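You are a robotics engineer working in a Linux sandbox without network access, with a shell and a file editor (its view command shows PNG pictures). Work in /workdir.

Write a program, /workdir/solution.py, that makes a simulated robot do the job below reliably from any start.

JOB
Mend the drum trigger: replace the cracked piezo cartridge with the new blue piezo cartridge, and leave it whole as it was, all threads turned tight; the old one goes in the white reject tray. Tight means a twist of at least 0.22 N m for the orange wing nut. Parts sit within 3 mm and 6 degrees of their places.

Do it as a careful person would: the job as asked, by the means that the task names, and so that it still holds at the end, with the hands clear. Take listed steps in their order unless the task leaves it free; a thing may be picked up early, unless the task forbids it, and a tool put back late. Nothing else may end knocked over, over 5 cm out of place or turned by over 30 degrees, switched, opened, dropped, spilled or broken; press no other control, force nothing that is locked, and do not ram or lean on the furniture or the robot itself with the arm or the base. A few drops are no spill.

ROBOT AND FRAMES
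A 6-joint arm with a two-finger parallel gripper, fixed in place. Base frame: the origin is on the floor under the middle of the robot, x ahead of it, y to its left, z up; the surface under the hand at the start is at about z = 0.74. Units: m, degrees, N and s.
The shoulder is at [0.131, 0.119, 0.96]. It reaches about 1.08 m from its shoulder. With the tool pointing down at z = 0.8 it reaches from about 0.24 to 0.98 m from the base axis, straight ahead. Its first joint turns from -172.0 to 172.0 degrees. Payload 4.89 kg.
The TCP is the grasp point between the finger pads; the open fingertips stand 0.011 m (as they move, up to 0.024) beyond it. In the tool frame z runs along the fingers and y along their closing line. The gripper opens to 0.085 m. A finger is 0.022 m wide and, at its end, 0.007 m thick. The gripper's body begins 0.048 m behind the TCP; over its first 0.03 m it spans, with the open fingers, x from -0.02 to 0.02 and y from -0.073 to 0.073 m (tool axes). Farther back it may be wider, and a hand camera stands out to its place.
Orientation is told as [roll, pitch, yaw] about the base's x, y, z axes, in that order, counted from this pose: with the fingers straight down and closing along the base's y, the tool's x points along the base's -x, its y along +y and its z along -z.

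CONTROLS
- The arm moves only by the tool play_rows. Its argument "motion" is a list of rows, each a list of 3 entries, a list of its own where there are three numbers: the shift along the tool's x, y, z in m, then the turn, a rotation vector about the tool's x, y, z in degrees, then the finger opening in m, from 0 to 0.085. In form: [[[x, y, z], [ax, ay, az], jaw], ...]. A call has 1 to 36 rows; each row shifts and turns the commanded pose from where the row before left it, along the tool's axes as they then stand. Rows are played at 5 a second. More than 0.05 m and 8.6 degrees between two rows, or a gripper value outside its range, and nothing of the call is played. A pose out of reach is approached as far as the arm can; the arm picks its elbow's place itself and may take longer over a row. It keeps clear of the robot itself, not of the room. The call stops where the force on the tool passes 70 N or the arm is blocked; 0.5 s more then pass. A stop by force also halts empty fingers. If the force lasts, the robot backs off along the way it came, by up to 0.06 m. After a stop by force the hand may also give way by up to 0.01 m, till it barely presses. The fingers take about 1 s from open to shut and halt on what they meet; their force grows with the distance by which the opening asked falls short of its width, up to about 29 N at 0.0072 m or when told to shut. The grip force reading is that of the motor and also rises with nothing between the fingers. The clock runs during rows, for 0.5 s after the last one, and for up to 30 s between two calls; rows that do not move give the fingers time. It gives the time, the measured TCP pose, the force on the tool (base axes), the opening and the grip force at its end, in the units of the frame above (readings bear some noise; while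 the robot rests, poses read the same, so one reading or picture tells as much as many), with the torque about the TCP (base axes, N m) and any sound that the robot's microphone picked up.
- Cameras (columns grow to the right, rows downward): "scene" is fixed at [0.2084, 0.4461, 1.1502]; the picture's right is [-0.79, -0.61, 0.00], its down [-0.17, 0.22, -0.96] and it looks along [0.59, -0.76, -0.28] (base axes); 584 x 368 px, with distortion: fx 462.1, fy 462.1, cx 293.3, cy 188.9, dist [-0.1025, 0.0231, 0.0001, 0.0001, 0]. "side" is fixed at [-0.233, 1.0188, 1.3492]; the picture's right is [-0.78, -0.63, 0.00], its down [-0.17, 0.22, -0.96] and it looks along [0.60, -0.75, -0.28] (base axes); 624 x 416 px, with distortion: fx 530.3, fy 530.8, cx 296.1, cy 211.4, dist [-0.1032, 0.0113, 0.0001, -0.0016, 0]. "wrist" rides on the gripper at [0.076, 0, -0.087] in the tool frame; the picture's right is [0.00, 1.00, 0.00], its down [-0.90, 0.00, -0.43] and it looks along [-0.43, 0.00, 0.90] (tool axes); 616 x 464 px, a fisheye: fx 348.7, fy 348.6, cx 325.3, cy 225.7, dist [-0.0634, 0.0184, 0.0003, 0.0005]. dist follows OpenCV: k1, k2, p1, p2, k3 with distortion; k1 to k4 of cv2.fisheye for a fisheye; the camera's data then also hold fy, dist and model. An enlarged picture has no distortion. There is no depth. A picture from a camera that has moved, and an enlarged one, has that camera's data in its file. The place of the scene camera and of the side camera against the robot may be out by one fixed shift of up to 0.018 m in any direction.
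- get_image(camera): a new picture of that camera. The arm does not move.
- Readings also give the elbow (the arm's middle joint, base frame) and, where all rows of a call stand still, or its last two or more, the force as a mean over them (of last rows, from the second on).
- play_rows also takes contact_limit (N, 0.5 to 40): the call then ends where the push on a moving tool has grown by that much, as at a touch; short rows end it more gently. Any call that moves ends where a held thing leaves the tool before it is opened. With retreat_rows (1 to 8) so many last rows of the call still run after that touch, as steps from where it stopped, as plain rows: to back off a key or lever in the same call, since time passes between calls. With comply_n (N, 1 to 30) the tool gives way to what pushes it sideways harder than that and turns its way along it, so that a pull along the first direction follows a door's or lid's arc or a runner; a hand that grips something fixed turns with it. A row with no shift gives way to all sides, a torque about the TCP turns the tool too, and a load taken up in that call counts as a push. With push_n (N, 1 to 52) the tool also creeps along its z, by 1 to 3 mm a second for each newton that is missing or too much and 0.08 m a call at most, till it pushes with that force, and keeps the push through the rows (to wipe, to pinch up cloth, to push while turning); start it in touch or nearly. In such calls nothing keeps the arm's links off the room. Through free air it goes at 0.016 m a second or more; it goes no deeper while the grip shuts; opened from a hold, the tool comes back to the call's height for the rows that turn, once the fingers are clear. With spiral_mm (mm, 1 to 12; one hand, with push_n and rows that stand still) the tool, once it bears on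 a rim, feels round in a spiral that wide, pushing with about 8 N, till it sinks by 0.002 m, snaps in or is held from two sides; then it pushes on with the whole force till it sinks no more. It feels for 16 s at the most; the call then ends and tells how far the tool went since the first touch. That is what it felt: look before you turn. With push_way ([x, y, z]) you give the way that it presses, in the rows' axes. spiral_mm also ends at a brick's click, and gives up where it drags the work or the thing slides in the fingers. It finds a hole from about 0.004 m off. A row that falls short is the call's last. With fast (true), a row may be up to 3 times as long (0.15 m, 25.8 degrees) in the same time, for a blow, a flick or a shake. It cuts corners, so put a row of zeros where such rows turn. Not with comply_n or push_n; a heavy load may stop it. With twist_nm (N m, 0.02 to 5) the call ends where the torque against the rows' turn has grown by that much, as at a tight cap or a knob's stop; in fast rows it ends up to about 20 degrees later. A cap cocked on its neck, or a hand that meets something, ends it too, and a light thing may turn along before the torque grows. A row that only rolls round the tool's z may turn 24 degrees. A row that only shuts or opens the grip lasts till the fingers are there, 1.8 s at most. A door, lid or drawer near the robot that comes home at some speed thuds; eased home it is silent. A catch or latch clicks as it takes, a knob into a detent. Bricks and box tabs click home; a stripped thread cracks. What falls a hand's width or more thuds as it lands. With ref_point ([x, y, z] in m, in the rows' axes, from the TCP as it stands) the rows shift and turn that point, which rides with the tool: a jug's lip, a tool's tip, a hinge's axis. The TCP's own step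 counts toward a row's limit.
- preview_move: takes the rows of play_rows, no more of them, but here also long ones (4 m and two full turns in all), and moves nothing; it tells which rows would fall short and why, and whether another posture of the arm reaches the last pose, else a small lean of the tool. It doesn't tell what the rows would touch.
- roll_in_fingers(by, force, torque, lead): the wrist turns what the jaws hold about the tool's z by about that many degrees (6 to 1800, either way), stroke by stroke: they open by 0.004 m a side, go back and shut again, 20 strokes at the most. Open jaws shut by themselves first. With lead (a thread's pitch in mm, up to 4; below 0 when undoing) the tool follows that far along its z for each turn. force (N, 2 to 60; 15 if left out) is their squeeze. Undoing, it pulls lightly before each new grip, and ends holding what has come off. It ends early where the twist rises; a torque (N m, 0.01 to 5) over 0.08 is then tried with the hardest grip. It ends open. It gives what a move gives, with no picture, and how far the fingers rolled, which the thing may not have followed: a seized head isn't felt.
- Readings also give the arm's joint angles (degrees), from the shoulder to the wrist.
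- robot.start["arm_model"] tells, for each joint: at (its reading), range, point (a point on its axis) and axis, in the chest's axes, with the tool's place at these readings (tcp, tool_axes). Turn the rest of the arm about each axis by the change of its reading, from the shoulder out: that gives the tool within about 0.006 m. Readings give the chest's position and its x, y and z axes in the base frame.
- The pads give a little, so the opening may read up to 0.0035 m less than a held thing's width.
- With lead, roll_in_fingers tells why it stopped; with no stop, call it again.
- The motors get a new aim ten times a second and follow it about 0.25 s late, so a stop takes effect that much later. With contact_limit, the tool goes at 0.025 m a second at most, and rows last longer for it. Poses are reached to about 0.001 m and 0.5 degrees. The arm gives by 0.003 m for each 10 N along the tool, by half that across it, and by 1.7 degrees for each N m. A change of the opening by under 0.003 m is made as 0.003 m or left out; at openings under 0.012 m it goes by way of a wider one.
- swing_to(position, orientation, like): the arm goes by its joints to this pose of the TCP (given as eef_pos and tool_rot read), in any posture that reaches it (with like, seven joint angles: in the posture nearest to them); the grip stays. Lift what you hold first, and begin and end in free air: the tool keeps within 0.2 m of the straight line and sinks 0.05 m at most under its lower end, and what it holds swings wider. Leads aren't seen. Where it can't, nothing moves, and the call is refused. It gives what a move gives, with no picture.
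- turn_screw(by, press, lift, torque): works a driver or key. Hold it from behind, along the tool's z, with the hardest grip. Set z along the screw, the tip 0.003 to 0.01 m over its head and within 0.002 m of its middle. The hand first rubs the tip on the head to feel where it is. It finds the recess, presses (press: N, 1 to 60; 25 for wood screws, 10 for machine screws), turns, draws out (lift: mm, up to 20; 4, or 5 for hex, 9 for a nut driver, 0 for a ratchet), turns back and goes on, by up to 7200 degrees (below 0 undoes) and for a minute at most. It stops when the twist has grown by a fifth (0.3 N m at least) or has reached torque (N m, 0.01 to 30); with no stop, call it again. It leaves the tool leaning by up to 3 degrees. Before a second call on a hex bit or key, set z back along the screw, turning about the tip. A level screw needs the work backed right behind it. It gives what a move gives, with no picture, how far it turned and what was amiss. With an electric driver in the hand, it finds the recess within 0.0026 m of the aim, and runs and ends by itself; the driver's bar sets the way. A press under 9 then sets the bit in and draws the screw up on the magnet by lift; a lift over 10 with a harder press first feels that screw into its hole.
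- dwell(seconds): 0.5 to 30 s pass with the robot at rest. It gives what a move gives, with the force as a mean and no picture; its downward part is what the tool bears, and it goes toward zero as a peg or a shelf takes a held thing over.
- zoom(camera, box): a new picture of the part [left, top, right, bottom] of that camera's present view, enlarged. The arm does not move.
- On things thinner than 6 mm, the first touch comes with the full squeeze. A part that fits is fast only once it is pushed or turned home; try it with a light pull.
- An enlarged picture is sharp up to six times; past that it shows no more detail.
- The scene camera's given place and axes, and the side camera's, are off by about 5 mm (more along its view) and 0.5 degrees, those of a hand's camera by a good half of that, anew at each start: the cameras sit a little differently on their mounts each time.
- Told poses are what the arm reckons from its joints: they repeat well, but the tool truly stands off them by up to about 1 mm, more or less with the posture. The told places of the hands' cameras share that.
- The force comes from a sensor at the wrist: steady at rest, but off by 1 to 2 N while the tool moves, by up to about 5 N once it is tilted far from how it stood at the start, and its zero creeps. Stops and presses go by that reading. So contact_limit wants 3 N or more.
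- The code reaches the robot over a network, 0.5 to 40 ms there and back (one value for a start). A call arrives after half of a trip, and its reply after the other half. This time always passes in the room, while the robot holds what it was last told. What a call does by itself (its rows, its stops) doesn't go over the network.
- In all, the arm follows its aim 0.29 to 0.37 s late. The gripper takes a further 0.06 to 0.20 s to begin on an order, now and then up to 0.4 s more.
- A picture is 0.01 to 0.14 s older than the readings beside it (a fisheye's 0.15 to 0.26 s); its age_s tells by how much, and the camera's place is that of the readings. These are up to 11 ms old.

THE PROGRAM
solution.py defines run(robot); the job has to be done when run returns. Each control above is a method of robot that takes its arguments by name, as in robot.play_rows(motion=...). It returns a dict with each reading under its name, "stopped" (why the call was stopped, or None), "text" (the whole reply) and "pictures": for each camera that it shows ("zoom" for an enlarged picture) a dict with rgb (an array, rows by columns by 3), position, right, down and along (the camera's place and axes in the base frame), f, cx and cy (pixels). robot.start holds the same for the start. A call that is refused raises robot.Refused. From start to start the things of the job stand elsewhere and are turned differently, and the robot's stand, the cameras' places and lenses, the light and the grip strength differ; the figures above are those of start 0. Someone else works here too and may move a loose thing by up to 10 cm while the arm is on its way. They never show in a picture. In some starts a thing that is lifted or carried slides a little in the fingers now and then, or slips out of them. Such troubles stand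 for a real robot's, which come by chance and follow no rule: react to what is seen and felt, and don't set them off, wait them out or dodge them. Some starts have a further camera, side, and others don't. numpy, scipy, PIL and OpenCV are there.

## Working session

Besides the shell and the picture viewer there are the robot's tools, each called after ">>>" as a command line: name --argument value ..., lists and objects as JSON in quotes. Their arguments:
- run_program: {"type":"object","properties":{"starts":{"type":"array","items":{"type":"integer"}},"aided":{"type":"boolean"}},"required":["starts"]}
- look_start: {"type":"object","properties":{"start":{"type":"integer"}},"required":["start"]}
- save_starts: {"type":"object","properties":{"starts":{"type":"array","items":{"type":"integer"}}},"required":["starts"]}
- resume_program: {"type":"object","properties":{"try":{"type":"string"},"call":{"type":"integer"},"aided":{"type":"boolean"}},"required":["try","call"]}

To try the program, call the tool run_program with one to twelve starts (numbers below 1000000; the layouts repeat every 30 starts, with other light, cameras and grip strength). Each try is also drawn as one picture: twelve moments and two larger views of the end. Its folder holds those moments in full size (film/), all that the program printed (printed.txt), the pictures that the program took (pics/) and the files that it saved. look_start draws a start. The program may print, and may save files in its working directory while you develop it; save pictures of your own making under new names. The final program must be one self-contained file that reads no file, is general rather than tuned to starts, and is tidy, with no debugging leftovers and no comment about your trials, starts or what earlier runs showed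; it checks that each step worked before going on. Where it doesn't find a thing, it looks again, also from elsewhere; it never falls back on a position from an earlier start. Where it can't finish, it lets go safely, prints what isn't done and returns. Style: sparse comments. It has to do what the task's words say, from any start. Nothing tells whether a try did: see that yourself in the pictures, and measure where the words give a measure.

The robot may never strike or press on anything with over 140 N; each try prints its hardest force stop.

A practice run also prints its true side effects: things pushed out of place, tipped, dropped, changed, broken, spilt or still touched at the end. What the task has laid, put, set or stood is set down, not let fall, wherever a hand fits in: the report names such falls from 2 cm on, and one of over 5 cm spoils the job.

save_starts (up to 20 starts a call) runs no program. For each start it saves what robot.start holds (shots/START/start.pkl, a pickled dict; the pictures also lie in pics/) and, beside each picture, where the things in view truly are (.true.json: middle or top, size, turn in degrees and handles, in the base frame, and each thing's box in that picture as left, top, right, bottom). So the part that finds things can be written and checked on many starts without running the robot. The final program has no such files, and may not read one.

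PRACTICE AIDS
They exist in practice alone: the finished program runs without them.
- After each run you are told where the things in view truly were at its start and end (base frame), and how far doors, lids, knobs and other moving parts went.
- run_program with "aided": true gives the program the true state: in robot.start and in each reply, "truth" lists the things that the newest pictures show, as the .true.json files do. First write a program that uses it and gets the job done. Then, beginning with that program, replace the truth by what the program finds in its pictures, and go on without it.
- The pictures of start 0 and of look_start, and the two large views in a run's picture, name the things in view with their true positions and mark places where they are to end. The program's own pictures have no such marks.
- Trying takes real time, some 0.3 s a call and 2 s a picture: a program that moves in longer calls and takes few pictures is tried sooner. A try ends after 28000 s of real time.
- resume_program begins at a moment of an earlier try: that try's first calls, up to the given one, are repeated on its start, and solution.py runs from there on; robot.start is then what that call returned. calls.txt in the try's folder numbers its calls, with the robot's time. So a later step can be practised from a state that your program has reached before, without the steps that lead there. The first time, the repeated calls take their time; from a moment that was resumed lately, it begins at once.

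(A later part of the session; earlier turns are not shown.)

```bash
cd /workdir && cat src/h_handler.py src/i_job.py
```

```text
# ---------------------------------------------------------------- handling parts

PITCH = 1 * MM
FULL_PACE = 22.6
SWING_OPENING = 48 * MM
WANTED_TWIST = 0.42
LEAST_TWIST = 0.28
HUB_SLIP = 20


class Handler(Finder):
    """Grips, carries, seats and turns the parts."""

    def close_on(self, part, grasp):
        arm, relative = self.arm, inverse(part.pose) @ grasp.tool
        self.travel(backed(grasp.tool, APPROACH))
        arm.set_jaw(grasp.opening)
        self.expect(part)
        arm.go(backed(part.pose @ relative, APPROACH))
        if arm.move(part.pose @ relative, step=4 * MM, rest=2, contact_limit=5):
            part.lose()
            raise Setback("the fingers met something on their way down")
        self.expect(part)
        if length((part.pose @ relative - arm.tool)[:2, 3]) > 0.5 * MM:
            arm.settle(part.pose @ relative, contact_limit=8)
        arm.set_jaw(0)
        if not -4.5 * MM < arm.width - grasp.width < 4 * MM:
            part.lose()
            raise Setback("the fingers did not close on it")

    def take(self, part):
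        """Counts the gripped part as held, and notes how it sits in the fingers."""
        self.confirm(part, gripped=True)
        self.held, self.offset = part, inverse(self.arm.tool) @ part.pose
        self.arm.load_width = self.arm.width

    def check_grip(self):
        """Measures how far the held part has slid or swung in the fingers."""
        part, tool = self.held, self.arm.tool
        view = self.zoom(apply(tool @ self.offset, part.shape.corners), 9 * MM)
        for swing in (0.05, 6):
            prior = belief([0.1, swing, 0.7], [0.1, 0.3, 3], tool[:3, :3])
            starts = [shifted(part.pose, -UP * slide * MM) for slide in (0, 3, 6, 9)]
            fit = max((fit_edges(part.gripped_shape, start, [view], (), (start, prior)) for start in starts),
                      key=lambda fit: fit.tally)
            if fit.support > 0.55:
                self.offset, part.pose = inverse(tool) @ fit.pose, fit.pose
                return

    def release(self, opening=16 * MM):
        """Opens the fingers and draws them clear."""
        arm = self.arm
        if self.held:
            self.held.pose = arm.tool @ self.offset
        self.held = arm.load_width = None
        if arm.jaw < arm.width - 1 * MM:
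            arm.set_jaw(min(arm.width + opening, WIDEST))
        arm.move(backed(arm.aim, APPROACH), step=5 * MM, rest=2, contact_limit=12)

    def shove(self, part, start, shift):
        """Slides the part along with the shut fingers."""
        arm = self.arm
        arm.set_jaw(0)
        self.travel(start)
        part.lose()
        if arm.move(start, step=4 * MM, rest=2, contact_limit=5):
            raise Setback("the fingers met something on their way down")
        arm.move(shifted(start, shift), step=5 * MM, contact_limit=8)
        arm.go(shifted(arm.aim, -unit(shift) * 4 * MM))
        self.release()

    def resting_pose(self, tool, spot, relief):
        """The tool's pose with the held part standing over spot; None if the hand is in the way."""
        tool = shifted(tool, [*(spot - (tool @ self.offset)[:2, 3]), 0])
        tool = shifted(tool, UP * relief.overlap(tool @ self.offset, self.held.shape.body))
        gap = max(relief.hand_overlap(tool, hand_points(self.arm.width + wider)) for wider in (0, 16 * MM))
        tool = shifted(tool, UP * max(gap, 0))
        return tool if gap < (6 * MM if length(lean_of(tool)) > 10 else 0.5 * MM) and self.arm.reaches(tool) else None

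    def set_down(self, goal):
        part, arm, wanted = self.held, self.arm, goal @ self.offset
        self.travel(goal)
        arm.move(shifted(goal, -UP * 5 * MM), step=3 * MM, contact_limit=4)
        if arm.tool[2, 3] > goal[2, 3] + 10 * MM:
            raise Setback("something lies where it was to be set down")
        self.release()
        part.pose = at_height(part.pose, wanted[2, 3])
        if tilt_of(wanted) > 2 or not self.confirm(part):
            part.lose()

    def put_aside(self):
        """Sets the held part down on a bare spot of the board, as upright as the hand can."""
        bench, part = self.bench, self.held
        relief = Relief(bench, 2 * MM, [part])
        room, options = relief.room(), []
        part.pose = self.arm.tool @ self.offset
        for quarter in range(4):
            yaw = wrap(heading(bench.base.pose[:3, 0]) + 90 * quarter)
            turning = abs(yaw - wrist_yaw(self.arm.aim)) / 1500 + 0.1 * (quarter % 2) + 0.2 * (abs(yaw) > 110)
            for rank, tool in enumerate(righting_leans(self.offset, yaw)):
                options += [(cost + turning + 0.25 * rank, tool, spot)
                            for cost, spot in free_spots(bench, part, tool @ self.offset, room, relief)]
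        for _, tool, spot in sorted(options, key=lambda option: option[0]):
            goal = self.resting_pose(tool, spot, relief)
            if goal is not None:
                return self.set_down(goal)
        raise Setback("there is no room to set it down")

    def seating_pose(self, part):
        """The tool's pose with the held part in its seat."""
        bench = self.bench
        seat = bench.base.pose @ part.seat
        if part is bench.cap:
            seat[:2, 3] = (seat[:2, 3] + bench.new.pose[:2, 3]) / 2
        if part.shape is NUT:
            seat = shifted(seat, UP * THREAD_START)
        if not part.long:
            yaw = heading(seat[:3, 0]) % 180 - 180 * (wrist_yaw(self.arm.aim) < 0)
            seat = level(seat[:3, 3], yaw + heading((tool_pose((0, 0, 0), 0) @ self.offset)[:3, 0]))
        return seat @ inverse(self.offset)

    def expect_base(self):
        """Checks on the base past the held part, which hides too much of it for a better measure."""
        believed = self.bench.base.pose
        if not self.confirm(self.bench.base):
            raise Setback("the trigger is not where it was")
        self.bench.move_base(believed)

    def seat(self, part):
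        """Lowers the held part into its seat, feeling for it where it catches."""
        arm, base = self.arm, self.bench.base
        if part.long:
            across = base.pose[:3, 1] * np.sign(-base.pose[0, 1])
            self.travel(shifted(self.seating_pose(part), 0.07 * across + 0.035 * UP))
            self.expect_base()
        for _ in range(3):
            self.travel(self.seating_pose(part))
            if not part.long:
                self.expect_base()
            self.check_grip()
            goal = self.seating_pose(part)
            entry = Relief(self.bench, 2 * MM, [part]).overlap(goal @ self.offset, part.shape.body)
            arm.settle(shifted(goal, UP * (entry + 3 * MM)), contact_limit=5)
            arm.move(at_height(arm.aim, goal[2, 3] - 3 * MM), step=2.5 * MM, contact_limit=4)
            home = goal[2, 3] + (2 * MM if part.round else 4 * MM)
            if arm.tool[2, 3] > home:
                arm.play([(arm.aim, 0)] * 3, push_n=6, spiral_mm=3)
            if home < arm.tool[2, 3] < goal[2, 3] + entry - 6 * MM:
                arm.move(at_height(arm.aim, goal[2, 3] - 3 * MM), step=2.5 * MM, contact_limit=10)
            if arm.tool[2, 3] < home:
                self.release()
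                part.pose = level(apply(goal, self.offset[:3, 3]), heading(part.pose[:3, 0]))
                return
        raise Setback("it does not go into its seat")

    def regrip(self, nut, sense):
        """Grips the nut's hub where the wrist has most room to turn on; returns the degrees that it has."""
        arm, middle = self.arm, middle_yaw(nut.place)
        start = middle - sense * 70 + wrap(heading(nut.pose[:3, 0]) - middle + sense * 70, 180)
        arm.set_jaw(SWING_OPENING)
        place = nut.place + UP * (finger_reach(NUT.size[1]) - nut.depth)
        arm.go(tool_pose(place, wrist_yaw(arm.aim)))
        arm.roll(start - wrist_yaw(arm.aim), 0, FULL_PACE)
        arm.set_jaw(0)
        if not 11 * MM < arm.width < 24 * MM:
            nut.lose()
            raise Setback("the fingers did not close on its hub")
        return min(180, WRIST_RANGE - sense * (start - middle))

    def turn_nut(self, nut, degrees, **options):
        """Turns the gripped nut and follows its thread; returns why it stopped early, or None."""
        arm, height = self.arm, self.bench.rise(nut)
        before = wrist_yaw(arm.tool)
        rise = np.clip(height + degrees / 360 * PITCH, 0, THREAD_START + PITCH) - height
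        stop = arm.roll(degrees, rise, **options)
        turned = wrist_yaw(arm.tool) - before
        nut.pose = level(nut.pose[:3, 3] + UP * rise * turned / degrees, heading(nut.pose[:3, 0]) + turned)
        return stop

    def lift_off(self, nut):
        """Tries the gripped nut with a light pull, and takes it if it follows."""
        arm, start = self.arm, self.arm.aim
        height, weight = arm.tool[2, 3], arm.state["force"][2]
        arm.go(shifted(start, UP * 3 * MM), step=1.5 * MM, rest=3)
        if arm.state["force"][2] < weight - 3.5:
            arm.go(start)
            return False
        nut.pose = shifted(nut.pose, UP * (arm.tool[2, 3] - height))
        self.take(nut)
        return True

    def turn_off(self, nut):
        """Undoes the gripped nut until it can be lifted. It is turned slowly where it may be tight or bind."""
        nut.tight = False
        if self.bench.rise(nut) > THREAD_START - 2 * PITCH and self.lift_off(nut):
            return
        for _ in range(20):
            rise = self.bench.rise(nut)
            pace = FULL_PACE if PITCH < rise < THREAD_START - 0.75 * PITCH else 8
            binds = self.turn_nut(nut, self.regrip(nut, 1), pace=pace, twist_nm=0.3 if rise > PITCH else 0.7)
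            if (binds or self.bench.rise(nut) > THREAD_START + 0.25 * PITCH) and self.lift_off(nut):
                return
            if binds:
                self.turn_nut(nut, -45, pace=8, twist_nm=0.3)
                break
        nut.lose()
        raise Setback("it does not come off its stud")

    def turn_home(self, nut):
        """Runs the gripped nut down its thread and tightens it; returns the twist that it holds.

        Once the nut bears, it is turned in short steps, and the twist is read while the wrist holds it."""
        arm, bench = self.arm, self.bench
        arm.set_jaw(SWING_OPENING)
        zero, twists, bearing = arm.twist(), [0.0], False
        for stroke in range(20):
            room = self.regrip(nut, -1)
            end = wrist_yaw(arm.aim) - room
            if stroke < 2 and bench.rise(nut) > THREAD_START / 2:
                arm.go(shifted(arm.aim, -UP * 1 * MM))
            if not bearing:
                pace = FULL_PACE if bench.rise(nut) > 1.5 * PITCH else 12
                bearing = bool(self.turn_nut(nut, -room, pace=pace, twist_nm=0.22))
            while bearing and wrist_yaw(arm.aim) - end > 6:
                self.turn_nut(nut, -np.clip((WANTED_TWIST - twists[-1]) * 100, 6, 14), pace=5)
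                twists.append(arm.twist() - zero)
                stalled = len(twists) > 3 and LEAST_TWIST < twists[-1] < twists[-4] + 0.03
                if twists[-1] > WANTED_TWIST or stalled or len(twists) > 24:
                    return max(twists)
                if len(twists) > 5 and max(twists[-5:]) < 0.08:
                    twists, bearing = [0.0], False
            if bearing:
                nut.pose = nut.pose @ level((0, 0, 0), HUB_SLIP)
        return max(twists)


# ---------------------------------------------------------------- the job

class Repair(Handler):
    """Works toward the mended trigger from whatever state the bench is in."""

    def get_bearings(self):
        bench = self.bench
        self.find_board()
        self.feel_board()
        self.find_base()
        for part in bench.parts:
            if part is not bench.new:
                part.pose = bench.base.pose @ part.seat
        self.calibrate()
        self.hover(*next(self.lookouts()))
        self.find_board()

    def take_stock(self):
        """Checks the loose things from above, finds what has gone astray, and checks the trigger from close by."""
        bench = self.bench
        self.hover(*next(self.lookouts()))
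        view = self.glance()
        if bench.vacated(view, bench.base):
            self.find_base()
        for thing in bench.known(bench.base):
            if not bench.seated(thing) and bench.vacated(view, thing):
                thing.lose()
        for thing in bench.things:
            if thing.pose is None:
                self.search(thing, view)
        self.check_base()
        bench.match_studs()
        for top in [part for part in bench.parts if bench.seated(part) and part.shape is not NUT][-1:]:
            if not self.confirm(top) and not self.inspect(top, top.place, 0.2):
                raise Setback(f"the {top.name} is not where it was")

    def next_step(self):
        bench = self.bench
        astray = [part for part in bench.parts if bench.in_the_way(part)]
        if astray:
            return self.remove, max(astray, key=lambda part: part.place[2])
        missing = [part for part in bench.stack if not bench.seated(part)]
        if missing and missing[0].shape is not NUT:
            covering = [part for part in bench.stack[bench.stack.index(missing[0]):] if bench.seated(part)]
            if covering:
                return self.remove, covering[-1]
        if bench.old.pose is not None and not bench.discarded():
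            if bench.tray.pose is not None or bench.seated(bench.old):
                return self.remove, bench.old
        for part in bench.stack:
            if part in missing:
                return self.install, part
            if part.shape is NUT and not part.tight:
                return self.tighten, part
        return None if bench.discarded() else (self.remove, bench.old)

    def grip(self, part):
        """Closes the fingers on the part and returns the grasp; or makes room for that and returns None."""
        if part.pose is None:
            raise Setback("it is not in sight")
        grasp = choose_grasp(part, Relief(self.bench, 2 * MM, [part]), self.arm.reaches)
        if grasp:
            self.close_on(part, grasp)
        else:
            self.make_room(part)
        return grasp

    def make_room(self, part):
        """Pushes the part into the open, or else takes away what hems it in."""
        bench = self.bench
        push = choose_shove(bench, part, self.arm.reaches)
        if push:
            return self.shove(part, *push)
        for other in sorted(bench.known(part, bench.base, bench.tray), key=lambda other: length(other.place - part.place)):
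            pile = [other]
            if bench.seated(other):
                pile = [above for above in bench.parts[bench.parts.index(other):] if bench.seated(above)]
            if part not in pile and choose_grasp(part, Relief(bench, 2 * MM, [part, *pile]), self.arm.reaches):
                self.busy.append(part)
                if pile[-1] not in self.busy:
                    return self.remove(pile[-1])
        raise Setback("the fingers find no room round it")

    def remove(self, part):
        """Takes a part to the tray if it is the cracked one, or else to a bare spot of the board."""
        bench = self.bench
        on_stud = part.shape is NUT and bench.seated(part)
        if not self.grip(part):
            return
        if on_stud:
            self.turn_off(part)
        else:
            self.take(part)
        if part is bench.old and bench.tray.pose is not None:
            self.discard()
        else:
            self.put_aside()

    def discard(self):
        bench, tray = self.bench, self.bench.tray
        for _ in range(3):
            relief = Relief(bench, 2 * MM, [self.held])
            yaws = sorted(wrap(heading(tray.pose[:3, 0]) + np.arange(4) * 90),
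                          key=lambda yaw: abs(yaw - wrist_yaw(self.arm.aim)))
            goals = (self.resting_pose(tool_pose((0, 0, 0), yaw), tray.place[:2], relief) for yaw in yaws)
            goal = next((goal for goal in goals if goal is not None), None)
            if goal is None:
                raise Setback("the hand cannot get into the tray")
            self.travel(shifted(goal, UP * 0.04))
            if self.confirm(tray):
                return self.set_down(goal)
            if not self.search(tray, self.glance()):
                break
        raise Setback("the tray is not where it was")

    def install(self, part):
        grasp = self.grip(part)
        if not grasp:
            return
        self.take(part)
        if not grasp.square:
            return self.put_aside()
        self.seat(part)
        self.expect(part)

    def tighten(self, nut):
        bench = self.bench
        if not self.grip(nut):
            return
        twist = self.turn_home(nut)
        self.release()
        self.check_base()
        if not self.inspect(nut, nut.place) or not bench.seated(nut):
            raise Setback("it has left its stud")
        if twist < LEAST_TWIST or bench.rise(nut) > 2 * MM:
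            self.remove(nut)
            raise Setback("it did not run down its thread")
        nut.tight = True

    def free_hand(self, trouble):
        """After a setback, sets down whatever is held and draws the fingers clear."""
        arm, part = self.arm, self.held
        try:
            if part and not isinstance(trouble, (Slipped, Blocked)):
                return self.put_aside()
        except (Setback, self.robot.Refused) as further:
            print("It could not be parked -", further)
        arm.load_width = None
        if self.held:
            arm.play([(arm.aim, 0)] * 5)
        if self.held and arm.width > 3 * MM:
            arm.move(at_height(arm.aim, self.bench.z), step=3 * MM, contact_limit=4)
        self.release()
        if length(lean_of(arm.aim)) > 10:
            arm.move(tool_pose(arm.aim[:3, 3] + UP * 0.1, wrist_yaw(arm.aim)), step=5 * MM, contact_limit=12)
        if part:
            part.lose()

    def attempt(self, step, *parts):
        self.busy = []
        try:
            step(*parts)
            return True
        except (Setback, self.robot.Refused) as trouble:
            print("Setback in", step.__name__, *(part.name for part in parts), "-", trouble)
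            self.free_hand(trouble)
            return False

    def undone(self):
        bench = self.bench
        left = [f"the {part.name} is not in its seat" for part in bench.stack if not bench.seated(part)]
        left += [f"the {nut.name} is not tight" for nut in bench.nuts if bench.seated(nut) and not nut.tight]
        return left + ["the cracked cartridge is not in the tray"] * (not bench.discarded())

    def work(self):
        if not any(self.attempt(self.get_bearings) for _ in range(3)):
            return
        tries = Counter()
        while tries.total() < 60 and max(tries.values(), default=0) < 9:
            if not self.attempt(self.take_stock):
                tries["stock"] += 1
                continue
            step = self.next_step()
            if step is None:
                return
            tries[step] += 1
            self.attempt(*step)


def run(robot):
    repair = Repair(robot)
    repair.work()
    left = repair.undone()
    print("Not done: " + "; ".join(left) if left else "The trigger is mended and the cracked cartridge is in the tray.")
```

```bash
cd /workdir && cat src/f_bench.py
```

```text
# ---------------------------------------------------------------- the bench and the things on it

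BOARD_THICKNESS = 9 * MM
BOARD_COLOUR = np.array([0.653, 1.0, 1.03])
THREAD_START = 6 * MM


class Thing:
    """Something that has to be found. A part also has a seat on the trigger's base, and a depth
    to which the fingertips may pass its middle."""

    def __init__(self, name, shape, colours, seat=None, depth=0.0):
        self.name, self.shape, self.colours = name, shape, colours
        self.seat = seat and pose(np.array(seat) * MM)
        self.depth = depth * MM
        self.pose = self.last_pose = None
        self.tight = False

    @property
    def place(self):
        return apply(self.pose, self.shape.middle)

    @property
    def round(self):
        return self.shape in (CARTRIDGE, CAP)

    @property
    def long(self):
        return self.shape in (PLATE, PAD)

    @property
    def drab(self):
        return self.colours[0] in ("grey", "black")

    @property
    def gripped_shape(self):
        return SQUEEZED_PAD if self.shape is PAD else self.shape

    def lose(self):
        if self.pose is not None:
            self.last_pose, self.pose, self.tight = self.pose, None, False


class Relief:
    """Map of how high things stand on the bench, each grown sideways by a margin.

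    The ground well behind the board counts as taken."""

    CELL = 2 * MM

    def __init__(self, bench, margin, without=()):
        self.origin = bench.board[:2, 3] - [0.4, 0.6]
        self.cells = np.stack(np.mgrid[:400, :600], -1) * self.CELL + self.origin
        self.on_board = (np.abs((self.cells - bench.board[:2, 3]) @ bench.board[:2, :2]) < bench.half).all(axis=2)
        self.top = np.where(self.on_board, bench.z, bench.z - BOARD_THICKNESS).astype(np.float32)
        unseen = self.cells[..., 0] - bench.back - 0.07
        self.top += np.clip(2 * unseen, 0, 0.28)
        for shape, frame in bench.placed(*without):
            for corners, planes in zip(shape.pieces, shape.planes):
                self.add(apply(frame, corners), planes @ inverse(frame))
        size = 2 * round(margin / self.CELL) + 1
        self.top = cv2.dilate(self.top, cv2.getStructuringElement(cv2.MORPH_ELLIPSE, (size, size)))

    def index(self, points):
        cells = np.round((points[..., :2] - self.origin) / self.CELL).astype(int)
        return tuple(np.moveaxis(np.clip(cells, 0, np.subtract(self.top.shape, 1)), -1, 0))

    def add(self, corners, planes):
        window = tuple(slice(index.min(), index.max() + 1) for index in self.index(corners))
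        slope = np.where(np.abs(planes[:, 2]) < 1e-6, 1e-6, planes[:, 2])
        heights = -(self.cells[window] @ planes[:, :2].T + planes[:, 3]) / slope
        top, bottom = heights[..., slope > 0].min(axis=2), heights[..., slope < 0].max(axis=2)
        self.top[window] = np.maximum(self.top[window], np.where(top >= bottom, top, 0))

    def overlap(self, frame, points):
        """How far the points have to be raised to clear everything."""
        points = apply(frame, points)
        return (self.top[self.index(points)] - points[:, 2]).max()

    def hand_overlap(self, tool, points):
        return max(self.overlap(tool, points), self.overlap(np.eye(4), joint_points(tool)))

    def room(self):
        """For each cell, the distance to the nearest thing or edge of the board."""
        free = self.on_board & (self.top < self.top[self.on_board].min() + 1 * MM)
        return cv2.distanceTransform(free.view(np.uint8), cv2.DIST_L2, 5) * self.CELL


class Bench:
    def __init__(self):
        self.board, self.half = pose(UP * (TABLE_GUESS + BOARD_THICKNESS)), None
        self.base = Thing("trigger base", BASE, ["red"])
        self.tray = Thing("reject tray", TRAY, ["grey"])
        self.old = Thing("cracked cartridge", CARTRIDGE, ["grey", "black", "orange", "yellow"], (0, 0, 22.5), 2.7)
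        self.new = Thing("new cartridge", CARTRIDGE, ["blue"], (0, 0, 22.5), 2.7)
        self.cap = Thing("cushion cap", CAP, ["yellow"], (0, 0, 35), 5.5)
        self.plate = Thing("strike plate", PLATE, ["grey"], (0, 0, 49), 2.6)
        self.pad = Thing("rubber pad", PAD, ["black"], (0, 0, 60), 5.3)
        self.nuts = [Thing("first wing nut", NUT, ["orange"], (72, 0, 76), 7.3),
                     Thing("second wing nut", NUT, ["orange"], (-72, 0, 76), 7.3)]
        self.stack = [self.new, self.cap, self.plate, self.pad, *self.nuts]
        self.parts = [self.old, *self.stack]
        self.things = [self.base, self.tray, *self.parts]

    @property
    def z(self):
        return self.board[2, 3]

    @property
    def extent(self):
        """Half of the board's size along x and y."""
        return np.abs(self.board[:2, :2]) @ self.half

    @property
    def back(self):
        return self.board[0, 3] + self.extent[0]

    def known(self, *without):
        return [thing for thing in self.things if thing.pose is not None and thing not in without]

    def placed(self, *without):
        return [(thing.shape, thing.pose) for thing in self.known(*without)]

    def seated(self, part):
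        if part.seat is None or part.pose is None or self.base.pose is None:
            return False
        off = inverse(self.base.pose @ part.seat) @ part.pose
        if part.shape is NUT:
            return length(off[:2, 3]) < 8 * MM and -2.5 * MM < off[2, 3] < 11 * MM and tilt_of(off) < 9
        aligned = part.round or abs(wrap(heading(off[:3, 0]), 180)) < 3
        return length(off[:2, 3]) < 2.7 * MM and abs(off[2, 3]) < 2.5 * MM and tilt_of(off) < 5 and aligned

    def rise(self, part):
        """How far the part stands above its seat."""
        return part.pose[2, 3] - (self.base.pose @ part.seat)[2, 3]

    def match_studs(self):
        """The nuts are alike, so each belongs to the stud that it is on."""
        first, second = self.nuts
        before = sum(map(self.seated, self.nuts))
        first.seat, second.seat = second.seat, first.seat
        if sum(map(self.seated, self.nuts)) <= before:
            first.seat, second.seat = second.seat, first.seat

    def over(self, part, other, margin):
        """Whether the part's middle lies within the other's outline, grown by margin."""
        if part.pose is None or other.pose is None:
            return False
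        return (np.abs(apply(inverse(other.pose), part.place)[:2]) < other.shape.size[:2] / 2 + margin).all()

    def in_the_way(self, part):
        """Whether a part lies on the trigger elsewhere than in its seat."""
        if part.pose is None or self.seated(part):
            return False
        points = apply(inverse(self.base.pose) @ part.pose, part.shape.body)
        return (np.abs(points[:, :2]) < BASE.size[:2] / 2 - 1.5 * MM).all(axis=1).any()

    def discarded(self):
        return self.over(self.old, self.tray, -10 * MM) and self.old.place[2] < self.tray.pose[2, 3] + 12 * MM

    def move_base(self, frame):
        for part in [part for part in self.parts if self.seated(part)]:
            part.pose = frame @ inverse(self.base.pose) @ part.pose
        self.base.pose = frame

    def votes(self, view, thing):
        """For each pixel, from -1 to 1, how much it speaks for being part of the thing."""
        mine = np.any([view.colours[colour] for colour in thing.colours], axis=0)
        foreign = view.colours["teal"] | view.colours["red"] | view.colours["blue"]
        drab = view.colours["drab"] & thing.drab
        votes = np.select([mine, foreign, drab], [1, -1, 0], -0.3).astype(np.float32)
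        for other in self.known(thing):
            pieces = other.shape.wires[1:] if other is self.base else other.shape.wires
            covered = view.cover(pieces, other.pose)
            votes[covered & ~mine] = -0.3
            if other is self.tray:
                self.vote_by_contrast(view, votes, covered & drab)
            elif other is self.base or other.shape is CARTRIDGE or set(other.colours) & set(thing.colours):
                votes[covered & mine] = 0.25 if thing.drab or other is not self.base else 1
        if thing is self.base:
            votes[~mine & ~view.colours["teal"]] = 0
        if thing.drab:
            outline = np.vstack([np.linspace([-1, side], [1, side], 30) for side in (-1, 1)]) * (self.half - 3 * MM)
            self.vote_by_contrast(view, votes, ~view.cover([np.c_[outline, np.zeros(60)]], self.board) & (mine | drab))
        votes[view.blind] = 0
        return votes

    @staticmethod
    def vote_by_contrast(view, votes, region):
        """On a grey ground, a grey thing shows only by being lighter or darker."""
        region = region & ~view.blind
        if region.any():
            light = view.rgb.sum(axis=2)[region] + 20
            votes[region] = np.where(np.abs(np.log(light / np.median(light))) > 0.35, 0.4, -0.02)

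    def purity(self, view, thing):
        """The share of the thing's outline that shows its colour, as far as the view can tell."""
        votes = self.votes(view, thing)[view.cover(thing.shape.wires, thing.pose)]
        return (votes.clip(0).sum() + 20) / (np.abs(votes).sum() + 20)

    @staticmethod
    def vacated(view, thing):
        """Whether the bare board shows where the thing is believed to lie."""
        inside = view.cover(thing.shape.wires, thing.pose) & ~view.blind
        return (view.colours["teal"] & inside).sum() > 0.6 * inside.sum() + 20

    def plan_view(self, view, image, z, middle, half, cell):
        """The image as seen from straight above at height z, and the place of each of its cells."""
        axes = [np.arange(-extent, extent, cell) + centre for centre, extent in zip(middle, half)]
        points = np.stack(np.meshgrid(*axes, [z], indexing="ij"), -1)[:, :, 0]
        return sample(image.astype(np.float32), view.project(points)) * view.frames(points), points

    def sightings(self, view, thing, least):
        """Places where the view shows a patch that could be the thing, the likeliest first."""
        votes, points = self.plan_view(view, self.votes(view, thing), self.z + 8 * MM, self.board[:2, 3],
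                                       self.extent + 0.13, 2 * MM)
        patches = cv2.morphologyEx((votes > least).view(np.uint8), cv2.MORPH_OPEN, np.ones((3, 3), np.uint8))
        count, labels, stats, _ = cv2.connectedComponentsWithStats(patches)
        found = []
        for label in set(range(1, count)) - {*labels[[0, -1]].flat, *labels[:, [0, -1]].flat}:
            share = stats[label, cv2.CC_STAT_AREA] * (2 * MM) ** 2 / thing.shape.size[:2].prod()
            place = points[labels == label].mean(axis=0)
            if 0.08 < share < 4 and place[0] < self.back + 0.06:
                away = 0 if thing.last_pose is None else length(place - thing.last_pose[:3, 3])
                found.append((abs(np.log(share / 0.8)) + away / 0.1, place))
        return [place for _, place in sorted(found, key=lambda item: item[0])]


# ---------------------------------------------------------------- choosing grasps and resting places

Grasp = namedtuple("Grasp", "tool width opening square")


def closing_lines(part):
    """Directions along which the jaws can take the part, each with a cost."""
    x, y, z = part.pose[:3, :3].T
    if part.round:
        lines = [np.cross(z, turn(UP * yaw)[0]) for yaw in range(0, 180, 15)] + [np.cross(z, UP) * 3]
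        return [(unit(line), 0) for line in lines if length(line) > 0.5]
    if part.shape is NUT:
        return [(y, 0), (x, 1), (z, 3)] + ([(unit(x * [1, 1, 0]), 0.5)] if 0.1 < abs(x[2]) < 0.45 else [])
    return [(y, 0), (z, 1)]


def approaches(part):
    """Tool poses with the TCP on the part's middle line: (cost, pose, whether it comes square from above)."""
    up, found = part.pose[:3, 2], []
    offsets = (0, -15, 15, -30, 30, -50, 50) if part.long else (0,)
    for line, cost in [(side * line, cost) for line, cost in closing_lines(part) for side in (1, -1)]:
        if abs(line[2]) > 0.75:
            continue
        plumb = unit(line * line[2] - UP)
        wanted = np.degrees(np.arctan2(np.cross(plumb, -up) @ line, -plumb @ up)) * (abs(line @ up) < 0.7)
        for swing in {np.clip(wanted, -45, 45), *(np.array([30, 15, 0, -15]) * (1 if wanted > 0 else -1))}:
            way = turn(line * swing) @ plumb
            left = np.degrees(np.arccos(np.clip(-way @ up, -1, 1)))
            square = left < 1 and cost == 0
            for offset in offsets:
                tool = pose(apply(part.pose, [offset * MM, 0, 0]), np.column_stack([np.cross(line, way), line, way]))
                awkward = abs(wrist_yaw(tool) - 90) / 900 + max(0, abs(wrist_yaw(tool)) - 100) / 50
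                askew = 3 * (not square) + np.interp(left, [0, 135, 150, 165], [0, 3.4, 5, 12]) + 3 * abs(line[2])
                found.append((cost + awkward + askew + abs(offset) / 30, tool, square))
    return sorted(found, key=lambda item: item[0])


def deepest_grasp(part, tool, square, relief):
    """The deepest grasp along this approach that clears the other things, with its cost; or None."""
    points = apply(inverse(tool) @ part.pose, part.shape.body)
    between_pads = points[np.abs(points[:, 0]) < 10 * MM]
    width = np.ptp(between_pads[:, 1])
    tool = shifted(tool, tool[:3, 1] * (between_pads[:, 1].min() + width / 2))
    full = part.depth if square else 7 * MM
    for less in np.arange(0, 25) * MM:
        bite = between_pads[between_pads[:, 2] < full - less - 2.5 * MM]
        if not len(bite) or np.ptp(bite[:, 1]) < width - 1 * MM or width > WIDEST - 6 * MM:
            return None
        final = backed(tool, finger_reach(width) - full + less)
        if relief.hand_overlap(final, hand_points(width)) > -1 * MM:
            continue
        for slack, cost in ((20, 0), (12, 0.4), (6, 1)):
            opening = min(width + slack * MM, WIDEST)
            if all(relief.hand_overlap(backed(final, back), hand_points(opening)) < -1 * MM
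                   for back in (0, APPROACH / 2, APPROACH)):
                if not gripper_shape(opening).contains(apply(inverse(final) @ part.pose, part.shape.body)).any():
                    return cost + less / (3 * MM), Grasp(final, width, opening, square)
    return None


def choose_grasp(part, relief, reaches):
    best, least = None, np.inf
    for cost, tool, square in approaches(part):
        if cost >= least:
            break
        found = deepest_grasp(part, tool, square, relief)
        if found and cost + found[0] < least and reaches(found[1].tool):
            best, least = found[1], cost + found[0]
    return best


def choose_shove(bench, part, reaches):
    """The shortest straight push that makes room to grip the part, or else the longest that is possible.

    Returns the tool's first pose and its shift, or None."""
    everything, others, bare = Relief(bench, 2 * MM), Relief(bench, 2 * MM, [part]), Relief(bench, 0, [part])
    body, hand = apply(part.pose, part.shape.body) - part.place, hand_points(0)
    core = body - np.clip(body, -2.5 * MM, 2.5 * MM)
    yaws, push = heading(part.pose[:3, 0]) + np.arange(0, 360, 90 if part.long else 30), None
    for distance, yaw in product((0.025, 0.05, 0.09, 0.13), yaws):
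        way, across, _ = turn(UP * yaw).T
        shifts = np.linspace(0, distance, 14)[:, None] * way
        moved = copy(part)
        moved.pose = shifted(part.pose, shifts[-1])
        if not bare.on_board[bare.index(moved.place + 0.02 * way)]:
            continue
        if max(bare.overlap(pose(part.place + shift), core) for shift in shifts) > 0:
            continue
        for aside, quarter in product((0, -8 * MM, 8 * MM), (1, -1, 0, 2)):
            start = tool_pose(part.place + way * ((body @ way).min() - 18 * MM) + across * aside, yaw + 90 * quarter)
            rise = max(others.hand_overlap(shifted(start, shift), hand) for shift in shifts)
            start = shifted(start, UP * (max(rise, everything.hand_overlap(start, hand)) + 2 * MM))
            met = part.place[2] + body[np.abs(body @ across - aside) < 5 * MM, 2]
            if (met > start[2, 3] - finger_reach(0) + 4 * MM).any() and reaches(start):
                push = start, shifts[-1]
                if choose_grasp(moved, others, reaches):
                    return push
                break
    return push


def righting_leans(offset, yaw):
    """Tool attitudes that set the held part upright, or as near as may be; the best first.

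    A part that is held upside down is stood on edge, to be turned on from there."""
    tool = tool_pose((0, 0, 0), yaw)
    up = unit((tool @ offset)[:3, 2] + 0.002 * tool[:3, 0])
    need = length(lean_onto(up))
    need = min(need - 90 if need > 120 else need, 60)
    shares = np.linspace(need, 0, int(need / 7.5) + 2)[:-1]
    return [tool_pose((0, 0, 0), yaw, -unit(lean_onto(up)) * angle) for angle in shares]


def free_spots(bench, part, frame, room, relief):
    """Places on the board with room for the part in this attitude, and what each costs."""
    outline = apply(pose(axes=frame[:3, :3]), part.shape.body[::7])[:, :2]
    spots = relief.cells[::5, ::5][room[::5, ::5] > 20 * MM]
    gaps = room[relief.index(spots[:, None] + outline)].min(axis=1)
    spots, gaps = spots[gaps > 12 * MM], gaps[gaps > 12 * MM]
    costs = np.linalg.norm(spots - part.place[:2], axis=1) + 12 * (32 * MM - gaps).clip(0)
    beside = (spots - bench.base.pose[:2, 3]) @ bench.base.pose[:2, 0]
    costs += 0.15 * (np.abs(beside) < 0.12 + part.shape.radius) * (part is not bench.plate) * (1 + part.long)
    costs += 3 * (spots[:, 0] - bench.base.pose[0, 3]).clip(0)
    return [(costs[i], spots[i]) for i in np.argsort(costs)[:150:3]]
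```

```bash
cd /workdir && cat src/g_finder.py hooks.py chaos.py
```

```text
# ---------------------------------------------------------------- moving and looking

CLEARANCE = 12 * MM
RESTING = belief([0.03, 0.03, 5], [3, 3, 0.03])


class Finder:
    """Carries the wrist camera about and keeps the knowledge of the bench up to date."""

    def __init__(self, robot):
        self.robot, self.arm, self.bench = robot, Arm(robot), Bench()
        self.lens = robot.get_image(camera="wrist")["pictures"]["wrist"]
        self.bracket = inverse(self.arm.tool) @ camera_pose(self.lens)
        self.mount, self.tint = np.eye(4), 1.0
        self.held = self.offset = None

    def cloud(self):
        """Points on the hand and on what it holds, in the tool frame."""
        if self.held:
            return np.vstack([hand_points(self.arm.width), apply(self.offset, self.held.shape.body)])
        return np.vstack([hand_points(self.arm.width), hand_points(self.arm.jaw)])

    def travel(self, goal):
        """Goes to goal, or to just above it, as low as the things under the way allow."""
        step, margin = (15 * MM, 10 * MM) if self.held else (25 * MM, 12 * MM)
        path = [self.arm.aim] + stations(self.arm.aim, goal, step)
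        relief, cloud = Relief(self.bench, margin, [self.held]), self.cloud()
        floor = np.array([tool[2, 3] + relief.hand_overlap(tool, cloud) + CLEARANCE for tool in path])
        heights = [max(tool[2, 3], floor[max(i - 1, 0):i + 2].max()) for i, tool in enumerate(path)]
        if heights[0] > path[0][2, 3] + 2 * MM:
            self.arm.go(at_height(path[0], heights[0]), step=4 * MM, contact_limit=6)
        goals = [at_height(tool, z) for tool, z in zip(path[1:], heights[1:])]
        if max(goal[2, 3], floor[-1]) < heights[-1]:
            goals.append(at_height(goal, max(goal[2, 3], floor[-1])))
        self.arm.go(*goals, rest=2)

    def hover(self, place, height, yaw):
        """Brings the hand over a place, or as near to that as it reaches."""
        goals = (tool_pose(place + UP * height - unit(place * [1, 1, 0]) * back, yaw) for back in np.arange(8) * 0.03)
        goal = next(filter(self.arm.reaches, goals), None)
        if goal is None:
            raise Setback("the place is out of reach")
        self.travel(goal)
        if not self.held:
            self.arm.set_jaw(WIDEST)

    def view(self, picture):
        if self.held:
            self.held.pose = self.arm.tool @ self.offset
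        return View(picture, self.mount, self.arm.tool, gripper_shape(self.arm.width), self.tint)

    def glance(self):
        return self.view(self.robot.get_image(camera="wrist")["pictures"]["wrist"])

    def zoom(self, points, margin):
        points = apply(inverse(self.arm.tool @ self.bracket @ self.mount), points)
        pixels, border = to_pixels(self.lens, points), margin * self.lens["f"] / length(points.mean(axis=0))
        size = np.array(self.lens["rgb"].shape[1::-1])
        low = np.clip(pixels.min(axis=0) - border, 0, size - 60)
        high = np.clip(pixels.max(axis=0) + border, low + 60, size)
        return self.view(self.robot.zoom(camera="wrist", box=[int(v) for v in (*low, *high)])["pictures"]["zoom"])

    def lookouts(self):
        """Places, heights and yaws from which the board is surveyed."""
        middle, along = self.bench.board[:3, 3], np.array([0, 0.18, 0])
        yield middle - [0.03, 0, 0], 0.3, 0
        for side in (1, -1):
            yield middle + side * along, 0.22, -90 * side
            yield middle + side * along - [0.18, 0, 0], 0.2, 0
            yield middle + side * along * 1.3, 0.22, 90 * side

    def find_board(self):
        bench, sweep = self.bench, [(0.55, 0.0), (0.5, 0.3), (0.5, -0.3)]
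        for _ in range(9):
            view = self.glance()
            teal, points = bench.plan_view(view, view.colours["teal"], bench.z, (0.7, 0), (0.6, 0.9), 3 * MM)
            teal = cv2.morphologyEx((teal > 0.5).view(np.uint8), cv2.MORPH_OPEN, np.ones((5, 5), np.uint8))
            _, labels, stats, _ = cv2.connectedComponentsWithStats(teal)
            patch = points[labels == 1 + stats[1:, cv2.CC_STAT_AREA].argmax()] if len(stats) > 1 else []
            if len(patch) < 400:
                if not sweep:
                    break
                self.arm.go(tool_pose([*sweep.pop(0), bench.z + 0.33], 0), rest=2)
                continue
            middle, size, angle = cv2.minAreaRect(patch[:, :2].astype(np.float32))
            bench.board, bench.half = level([*middle, bench.z], angle), np.array(size) / 2 + 1.5 * MM
            shades = sample(view.rgb, view.project(patch[None, ::9]))[0] * self.tint
            shades = shades[shades.max(axis=1) <= max(245, np.percentile(shades.max(axis=1), 10))]
            self.tint = np.median(shades / shades[:, 1:2], axis=0) / BOARD_COLOUR
            place, height, yaw = next(self.lookouts())
            if length(place + UP * height - self.arm.aim[:3, 3]) < 0.03:
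                return
            self.arm.go(tool_pose(place + UP * height, yaw), rest=2)
        raise Setback("the repair board is not in sight")

    def views_of(self, place, radius, yaws, margin):
        """Enlarged pictures of a place, one for each yaw of the hand."""
        for yaw in sorted(yaws, reverse=bool(wrist_yaw(self.arm.aim) > 0)):
            self.hover(place, 0.075 + 0.9 * radius, yaw)
            yield self.zoom(place + radius * BALL, margin)

    def inspect(self, thing, place, least=0.5):
        """Looks at a place from three sides; returns whether the thing was found there."""
        for _ in range(2):
            thing.lose()
            views = list(self.views_of(place, thing.shape.radius, (-75, 0, 75), 25 * MM))
            if not self.recognise(thing, views, place, least):
                return False
            if length((thing.place - place)[:2]) < 30 * MM:
                break
            place = thing.place
        return True

    def recognise(self, thing, views, place, least):
        """Fits the thing to the views, however it lies."""
        bench, shape = self.bench, thing.shape
        maps = [bench.votes(view, thing) for view in views]
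        middle = crossing(views, [votes > least for votes in maps], place)
        if middle is None or length(middle - place) > shape.radius + 0.07:
            return False
        outline, others = Outline(shape, views, maps, middle), bench.placed(thing)
        standing = [*middle[:2], bench.z - shape.corners[:, 2].min()]
        starts = outline.best_poses([pose(standing, axes) for axes in FLAT], [2, 3, 4])
        if thing.seat is not None:
            starts = starts[:1] + outline.best_poses([pose(middle, axes) for axes in ATTITUDES], range(6))
            starts += [frame @ OVERTURNED for frame in starts if thing.round]
            starts += [seat for seat in [bench.base.pose @ thing.seat] if length(seat[:3, 3] - middle) < 0.02]
        for _ in range(1 if thing is bench.base else 3):
            fits = [fit_edges(shape, frame, views, others, (frame, RESTING) if thing is bench.base else None,
                              (4, 3, 2, 1.2, 0.8, 0.5)) for frame in starts]
            best = max(fits, key=lambda fit: fit.tally + 300 * outline.score(fit.pose))
            if best.support > 0.85:
                break
            starts = [best.pose] + [shifted(best.pose @ jolt, UP * rise * MM) for jolt in JOLTS for rise in (-3, 3)]
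        thing.pose = self.steadied(thing, best, views)
        enough = outline.score(best.pose) > 0.25 if thing is bench.base else best.support > 0.45
        if not enough or np.mean([bench.purity(view, thing) for view in views]) < 0.7:
            thing.pose = None
        return thing.pose is not None

    def steadied(self, thing, fit, views):
        """The fitted pose, made exactly level where the thing stands flat."""
        frame = fit.pose
        if thing.long and frame[2, 2] < 0:
            frame = frame @ OVERTURNED
        if thing.last_pose is not None and frame[:3, 0] @ thing.last_pose[:3, 0] < 0:
            frame = frame @ level((0, 0, 0), 180)
        if tilt_of(frame) > (1.5 if thing.long else 4):
            return frame
        frame = level(frame[:3, 3], heading(frame[:3, 0]))
        for ground in (self.bench.z, self.bench.z - BOARD_THICKNESS):
            z = ground - thing.shape.corners[:, 2].min()
            if abs(z - frame[2, 3]) < 2 * MM:
                frame = at_height(frame, z)
        return fit_edges(thing.shape, frame, views, self.bench.placed(thing), (frame, RESTING), (1.2, 0.8, 0.5)).pose

    def search(self, thing, view=None):
        """Looks for a thing in the given view, and then from all round the board."""
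        thing.lose()
        tried, seen = [], []
        for lookout in [None] * (view is not None) + list(self.lookouts()):
            if lookout:
                self.hover(*lookout)
                view = self.glance()
            seen.append(view)
            if self.try_sightings(thing, view, 0.5, tried):
                return True
            if len(seen) == 1 and thing.last_pose is not None and self.inspect(thing, thing.last_pose[:3, 3], 0.2):
                return True
        return any(self.try_sightings(thing, view, 0.3, tried) for view in seen)

    def try_sightings(self, thing, view, least, tried):
        for place in self.bench.sightings(view, thing, least)[:2]:
            if sum(length(place - other) < 0.02 for other in tried) < 2:
                tried.append(place)
                if self.inspect(thing, place, least):
                    return True
        return False

    def confirm(self, thing, gripped=False):
        """Checks from where the hand is that the thing lies as believed, and refines its pose."""
        shape = thing.gripped_shape if gripped else thing.shape
        view = self.zoom(apply(thing.pose, thing.shape.corners), 7 * MM)
        starts = [thing.pose @ level((0, 0, 0), yaw) for yaw in ((0, -15, 15, -30, 30) if thing.shape is NUT else (0,))]
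        fit = max((fit_edges(shape, start, [view], self.bench.placed(thing), (start, RESTING), (3, 2, 1.2, 0.8, 0.5))
                   for start in starts), key=lambda fit: fit.tally)
        if fit.support < 0.33 or length(fit.pose[:3, 3] - thing.pose[:3, 3]) > 4 * MM:
            return False
        if thing is self.bench.base:
            self.bench.move_base(fit.pose)
        thing.pose = fit.pose
        return self.bench.purity(view, thing) > 0.45

    def expect(self, thing):
        if not self.confirm(thing):
            thing.lose()
            raise Setback(f"the {thing.name} is not where it was")

    def feel_board(self):
        """Measures the board's height with the fingertips, on a bare spot."""
        bench, arm, view = self.bench, self.arm, self.glance()
        teal, points = bench.plan_view(view, view.colours["teal"], bench.z, bench.board[:2, 3], bench.extent + 0.01, 3 * MM)
        teal = cv2.morphologyEx((teal > 0.5).view(np.uint8), cv2.MORPH_CLOSE, np.ones((3, 3), np.uint8))
        room = np.minimum(cv2.distanceTransform(teal, cv2.DIST_L2, 5) * 3 * MM, 0.09)
        merit = room - 0.1 * np.linalg.norm(points - bench.board[:3, 3], axis=2)
        spot = tool_pose(points.reshape(-1, 3)[merit.argmax()] + UP * finger_reach(0), 0)
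        arm.set_jaw(0)
        arm.go(shifted(spot, UP * 0.15), shifted(spot, UP * 0.035))
        touched = arm.move(shifted(spot, -UP * 0.03), step=3 * MM, contact_limit=3.5)
        bench.board = at_height(bench.board, arm.tool[2, 3] - finger_reach(0)) if touched else bench.board
        arm.go(shifted(spot, UP * 0.15))
        if not touched:
            raise Setback("the board was not felt")

    def find_base(self):
        """Finds the base wherever it stands now; what is seated on it has gone along."""
        bench, base = self.bench, self.bench.base
        before = base.pose
        riders = {part: part.pose for part in bench.parts if bench.seated(part)}
        for part in riders:
            part.pose = None
        found = self.search(base)
        frame, base.pose = base.pose, before
        for part, place in riders.items():
            part.pose = place
        if not found:
            raise Setback("the trigger is not in sight")
        bench.move_base(frame)

    def check_base(self):
        self.hover(self.bench.base.place, 0.11, 90 if wrist_yaw(self.arm.aim) > 0 else -90)
        if not self.confirm(self.bench.base):
            self.find_base()

    def calibrate(self):
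        """Fits the camera's true seat on the hand to views of the whole trigger."""
        bench, base = self.bench, self.bench.base
        views = list(self.views_of(base.place, 0.1, (-120, -40, 40, 120), 8 * MM))
        stack = [(part.shape, part.seat) for part in bench.parts if bench.seated(part)]
        stencils = [view.stencil("red") for view in views]
        fits = [fit_mount([(SLAB, np.eye(4))], base.pose, stencils, pose(8 * MM * way), (14, 10, 7, 5, 3, 2, 1), stack)
                for way in (np.zeros(3), *np.eye(3), *-np.eye(3))]
        frame, mount, _ = max(fits, key=lambda fit: fit[2])
        frame, mount, support = fit_mount([(BASE, np.eye(4)), *stack], frame, views, mount, (2, 2, 1.2, 0.8, 0.8, 0.5, 0.5))
        if support < 0.45:
            raise Setback("the trigger does not look as it should")
        bench.move_base(frame)
        self.mount = mount




# ===== development hooks (not part of the final program)
import pickle, time, traceback
LOG = open('log.txt', 'w'); T0 = time.time(); JOB = []; DEPTH = [0]; NSAVE = [0]; TRUTH = {}
def log(*a): print('%5.0f|%4.0f' % (JOB[0].arm.state['time'] if JOB else 0, time.time() - T0), ' ' * DEPTH[0], *a, file=LOG, flush=True)
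def ps(f): return 'None' if f is None else '[%.1f %.1f %.1f] t%.1f y%.1f' % (*f[:3, 3] * 1000, tilt_of(f), heading(f[:3, 0]))
def short(a):
    if isinstance(a, Thing): return a.name.split()[0] if a.shape in (NUT, CARTRIDGE) else a.name.split()[-1]
    if isinstance(a, Grasp): return 'grasp(yaw%.0f lean%.0f w%.1f o%.0f sq%d)' % (wrist_yaw(a.tool), length(lean_of(a.tool)), a.width * 1e3, a.opening * 1e3, a.square)
    if isinstance(a, np.ndarray): return ps(a) if a.shape == (4, 4) else str((a * 1000).round().astype(int))
    if isinstance(a, (float, np.floating)): return '%.2f' % a
    return '' if isinstance(a, View) else str(a)
FITS = []; VIEWS = []
_fit = fit_edges
def fit_edges(*a, **k):
    r = _fit(*a, **k); FITS.append(r); return r
_pur = Bench.purity; PUR = []
def purity(s, v, t):
    r = _pur(s, v, t); PUR.append(round(float(r), 2)); return r
Bench.purity = purity
_view = Finder.view
def view(s, p):
    v = _view(s, p); VIEWS.append((p, v.tool, s.arm.width)); return v
Finder.view = view
def trace(cls, name, enter=False, save=False):
    f = getattr(cls, name)
    def g(s, *a, **k):
        if enter: log(name, *map(short, a))
        DEPTH[0] += 1; n, m, v = len(FITS), len(PUR), len(VIEWS); before = [t.pose for t in s.bench.things]
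        try: r = f(s, *a, **k)
        except Exception as e:
            DEPTH[0] -= 1; log('!!', name, repr(e)[:150])
            if name != 'calibrate': raise
            r = e; DEPTH[0] += 1
        DEPTH[0] -= 1; x = []
        if save:
            NSAVE[0] += 1; x += ['#%d' % NSAVE[0]]
            pickle.dump(dict(name=name, args=[s.bench.things.index(q) if isinstance(q, Thing) else q for q in a], before=before, after=[t.pose for t in s.bench.things], board=s.bench.board, half=s.bench.half, mount=s.mount, tint=s.tint, result=bool(r), time=s.arm.state['time'],
                views=[({**p, 'rgb': cv2.imencode('.jpg', p['rgb'], [1, 97])[1]}, t, w) for p, t, w in VIEWS[v:]]), open('v%03d.pkl' % NSAVE[0], 'wb'))
            if len(FITS) > n: x += ['sup %.2f' % max(FITS[n:], key=lambda q: q.tally).support]
            x += PUR[m:]
            t = a[0] if a and isinstance(a[0], Thing) else s.held
            if t: x += [ps(t.pose)]
        if name in ('take', 'check_grip'): x += ['offset', ps(s.offset)]
        if name == 'calibrate': x += [ps(s.bench.base.pose), (difference(s.mount, np.eye(4)) * np.r_[[57.3] * 3, [1e3] * 3]).round(2)]
        if name in ('find_board', 'feel_board'): x += [ps(s.bench.board), s.bench.half.round(3), np.round(s.tint, 2)]
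        if not enter or r is not None: log('>', name, *map(short, a), '=', short(r) if r is not None else '', *x)
        if DEPTH[0] == 0: del VIEWS[:], FITS[:]
        if isinstance(r, Exception): raise r
        return r
    g.__name__ = name; setattr(cls, name, g)
for n in ('confirm', 'inspect', 'check_grip', 'calibrate'): trace(Repair, n, save=True)
for n in ('find_board', 'feel_board', 'take'): trace(Repair, n)
for n in ('search', 'remove', 'install', 'tighten', 'close_on', 'set_down', 'seat', 'turn_off', 'turn_home', 'make_room', 'shove', 'free_hand', 'take_stock'): trace(Repair, n, enter=True)
_play = Arm.play
CAP_TIME = 2600
def play(s, w, **k):
    if s.state['time'] > CAP_TIME or time.time() - T0 > 3600: print('DEV CAP'); raise SystemExit
    try: r = _play(s, w, **k)
    finally:
        st = s.state
        if st['stopped'] or 'push_n' in k or 'out of reach' in st['text']:
            ex = [l[:170] for l in st['text'].split('\n') if l != st['stopped'] and l.split(':')[0] not in ('mean force','time','eef_pos','tool_rot','force','wrist_torque','width','grip_force','joint angles','elbow','chest position','chest axes',"joints allow a turn about the tool's z of")]
            log('  stop', k, (st['stopped'] or '')[:40], 'at', np.round(np.multiply(st['eef_pos'], 1e3), 1), st['tool_rot'][2], 'goal', (w[-1][0][:3, 3] * 1e3).round(1), 'F', st['force'], 'Tz', st['wrist_torque'][2], 'w', st['width'], *ex)
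    return r
Arm.play = play
_tw = Arm.twist
def twist(s):
    r = _tw(s); log('  twist %.2f yaw %.0f z %.1f w %.1f' % (r, s.state['tool_rot'][2], s.state['eef_pos'][2] * 1e3, s.width * 1e3)); return r
Arm.twist = twist
_tn = Handler.turn_nut
def turn_nut(s, nut, deg, **k):
    f0 = s.arm.state['force']; r = _tn(s, nut, deg, **k); st = s.arm.state
    print('%.0f' % st['time'], short(nut), '%.0f' % deg, 'F0', f0, 'F', st['force'], 'T', st['wrist_torque'][2], 'miss', ((s.arm.tool - s.arm.aim)[:3, 3] * 1e3).round(1), 'w', st['width'], bool(r), file=NUTLOG, flush=True); return r
Handler.turn_nut = turn_nut; NUTLOG = open('nut.txt', 'w')
_lo = Handler.lift_off
def lift_off(s, nut):
    f0 = s.arm.state['force']; r = _lo(s, nut); log('  lift_off', r, f0, s.arm.state['force']); return r
Handler.lift_off = lift_off
_init = Finder.__init__
def init(s, robot):
    _init(s, robot); JOB.append(s)
Finder.__init__ = init
_bear = Repair.get_bearings
def get_bearings(s):
    if s.robot.start['time'] < 1: return _bear(s)
    import glob, os
    S = os.getcwd().split('_start')[-1].split('_')[0]; best = None
    for p in sorted(glob.glob('/workdir/runs/%s_start%s/v*.pkl' % (open('/workdir/resume.txt').read().strip(), S))):
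        d = pickle.load(open(p, 'rb'))
        if d['time'] <= s.robot.start['time'] + .05: best = d
    b = s.bench; b.board, b.half, s.mount, s.tint = best['board'], best['half'], best['mount'], best['tint']
    for t, p in zip(b.things, best['after']): t.pose = p
    log('resumed from', best['time'])
Repair.get_bearings = get_bearings
_run = run
def run(robot):
    try: _run(robot)
    except SystemExit: pass
    except Exception: log(traceback.format_exc()); print('CRASH', traceback.format_exc()[-120:])
    for t in JOB[0].bench.things: log('END', short(t), ps(t.pose), t.tight)


# ===== dev only: staged drops in starts 1020..1999, to practise recovery (1500+: tossed from a tilted hand)
import os, random
START = int(os.getcwd().split('_start')[-1].split('_')[0]); RNG = random.Random(START); DROPS = Counter(); IN_TRAVEL = [0]
_travel = Finder.travel
def travel(s, goal):
    IN_TRAVEL[0] = 1
    try: _travel(s, goal)
    finally: IN_TRAVEL[0] = 0
Finder.travel = travel
_play2 = Arm.play
def play2(s, w, **k):
    h = JOB[0].held if JOB else None
    if 1020 <= START < 2000 and IN_TRAVEL[0] and h and len(w) > 4 and DROPS[h] < (2 if START < 1500 else 1) and DROPS.total() < 8 and RNG.random() < ((0.03 if k else 0.4) if START < 1800 else (h.round and not k and h is not JOB[0].bench.old)):
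        DROPS[h] += 1; i = RNG.randrange(0, len(w) - 2)
        log('STAGED DROP', short(h), 'row', i, 'of', len(w), ps(w[i][0]))
        lw, s.load_width = s.load_width, None
        if START >= 1500 and not h.long and not k:
            up = shifted(w[i][0], UP * (0.03 if START < 1800 else 0.06)); lean = turn(up[:3, 1] * (RNG.uniform(35, 60) if START < 1800 else RNG.uniform(62, 80)) * RNG.choice((1, -1)))
            top = pose(up[:3, 3], lean @ up[:3, :3])
            if lean_of(top) @ w[i][0][:3, 1] != 0 and (top[:3, 0] * .09 + top[:3, 2] * -.09)[2] < 0.05: top = pose(up[:3, 3], lean.T @ up[:3, :3])
            _play2(s, w[:i + 1] + [(t, 0) for t in stations(w[i][0], up, .02) + stations(up, top, .02)] + [(top, min(lw + .02, WIDEST))] * 5 + [(t, min(lw + .02, WIDEST)) for t in stations(top, up, .02)])
        else:
            _play2(s, w[:i] + [(t, min(lw + .008, WIDEST)) for t, _ in w[i:i + 3]])
        s.jaw = 0
        raise Slipped('staged')
    return _play2(s, w, **k)
Arm.play = play2
if 1020 <= START < 2000:
    def tighten(s, nut): nut.tight = True
    Repair.tighten = tighten
```

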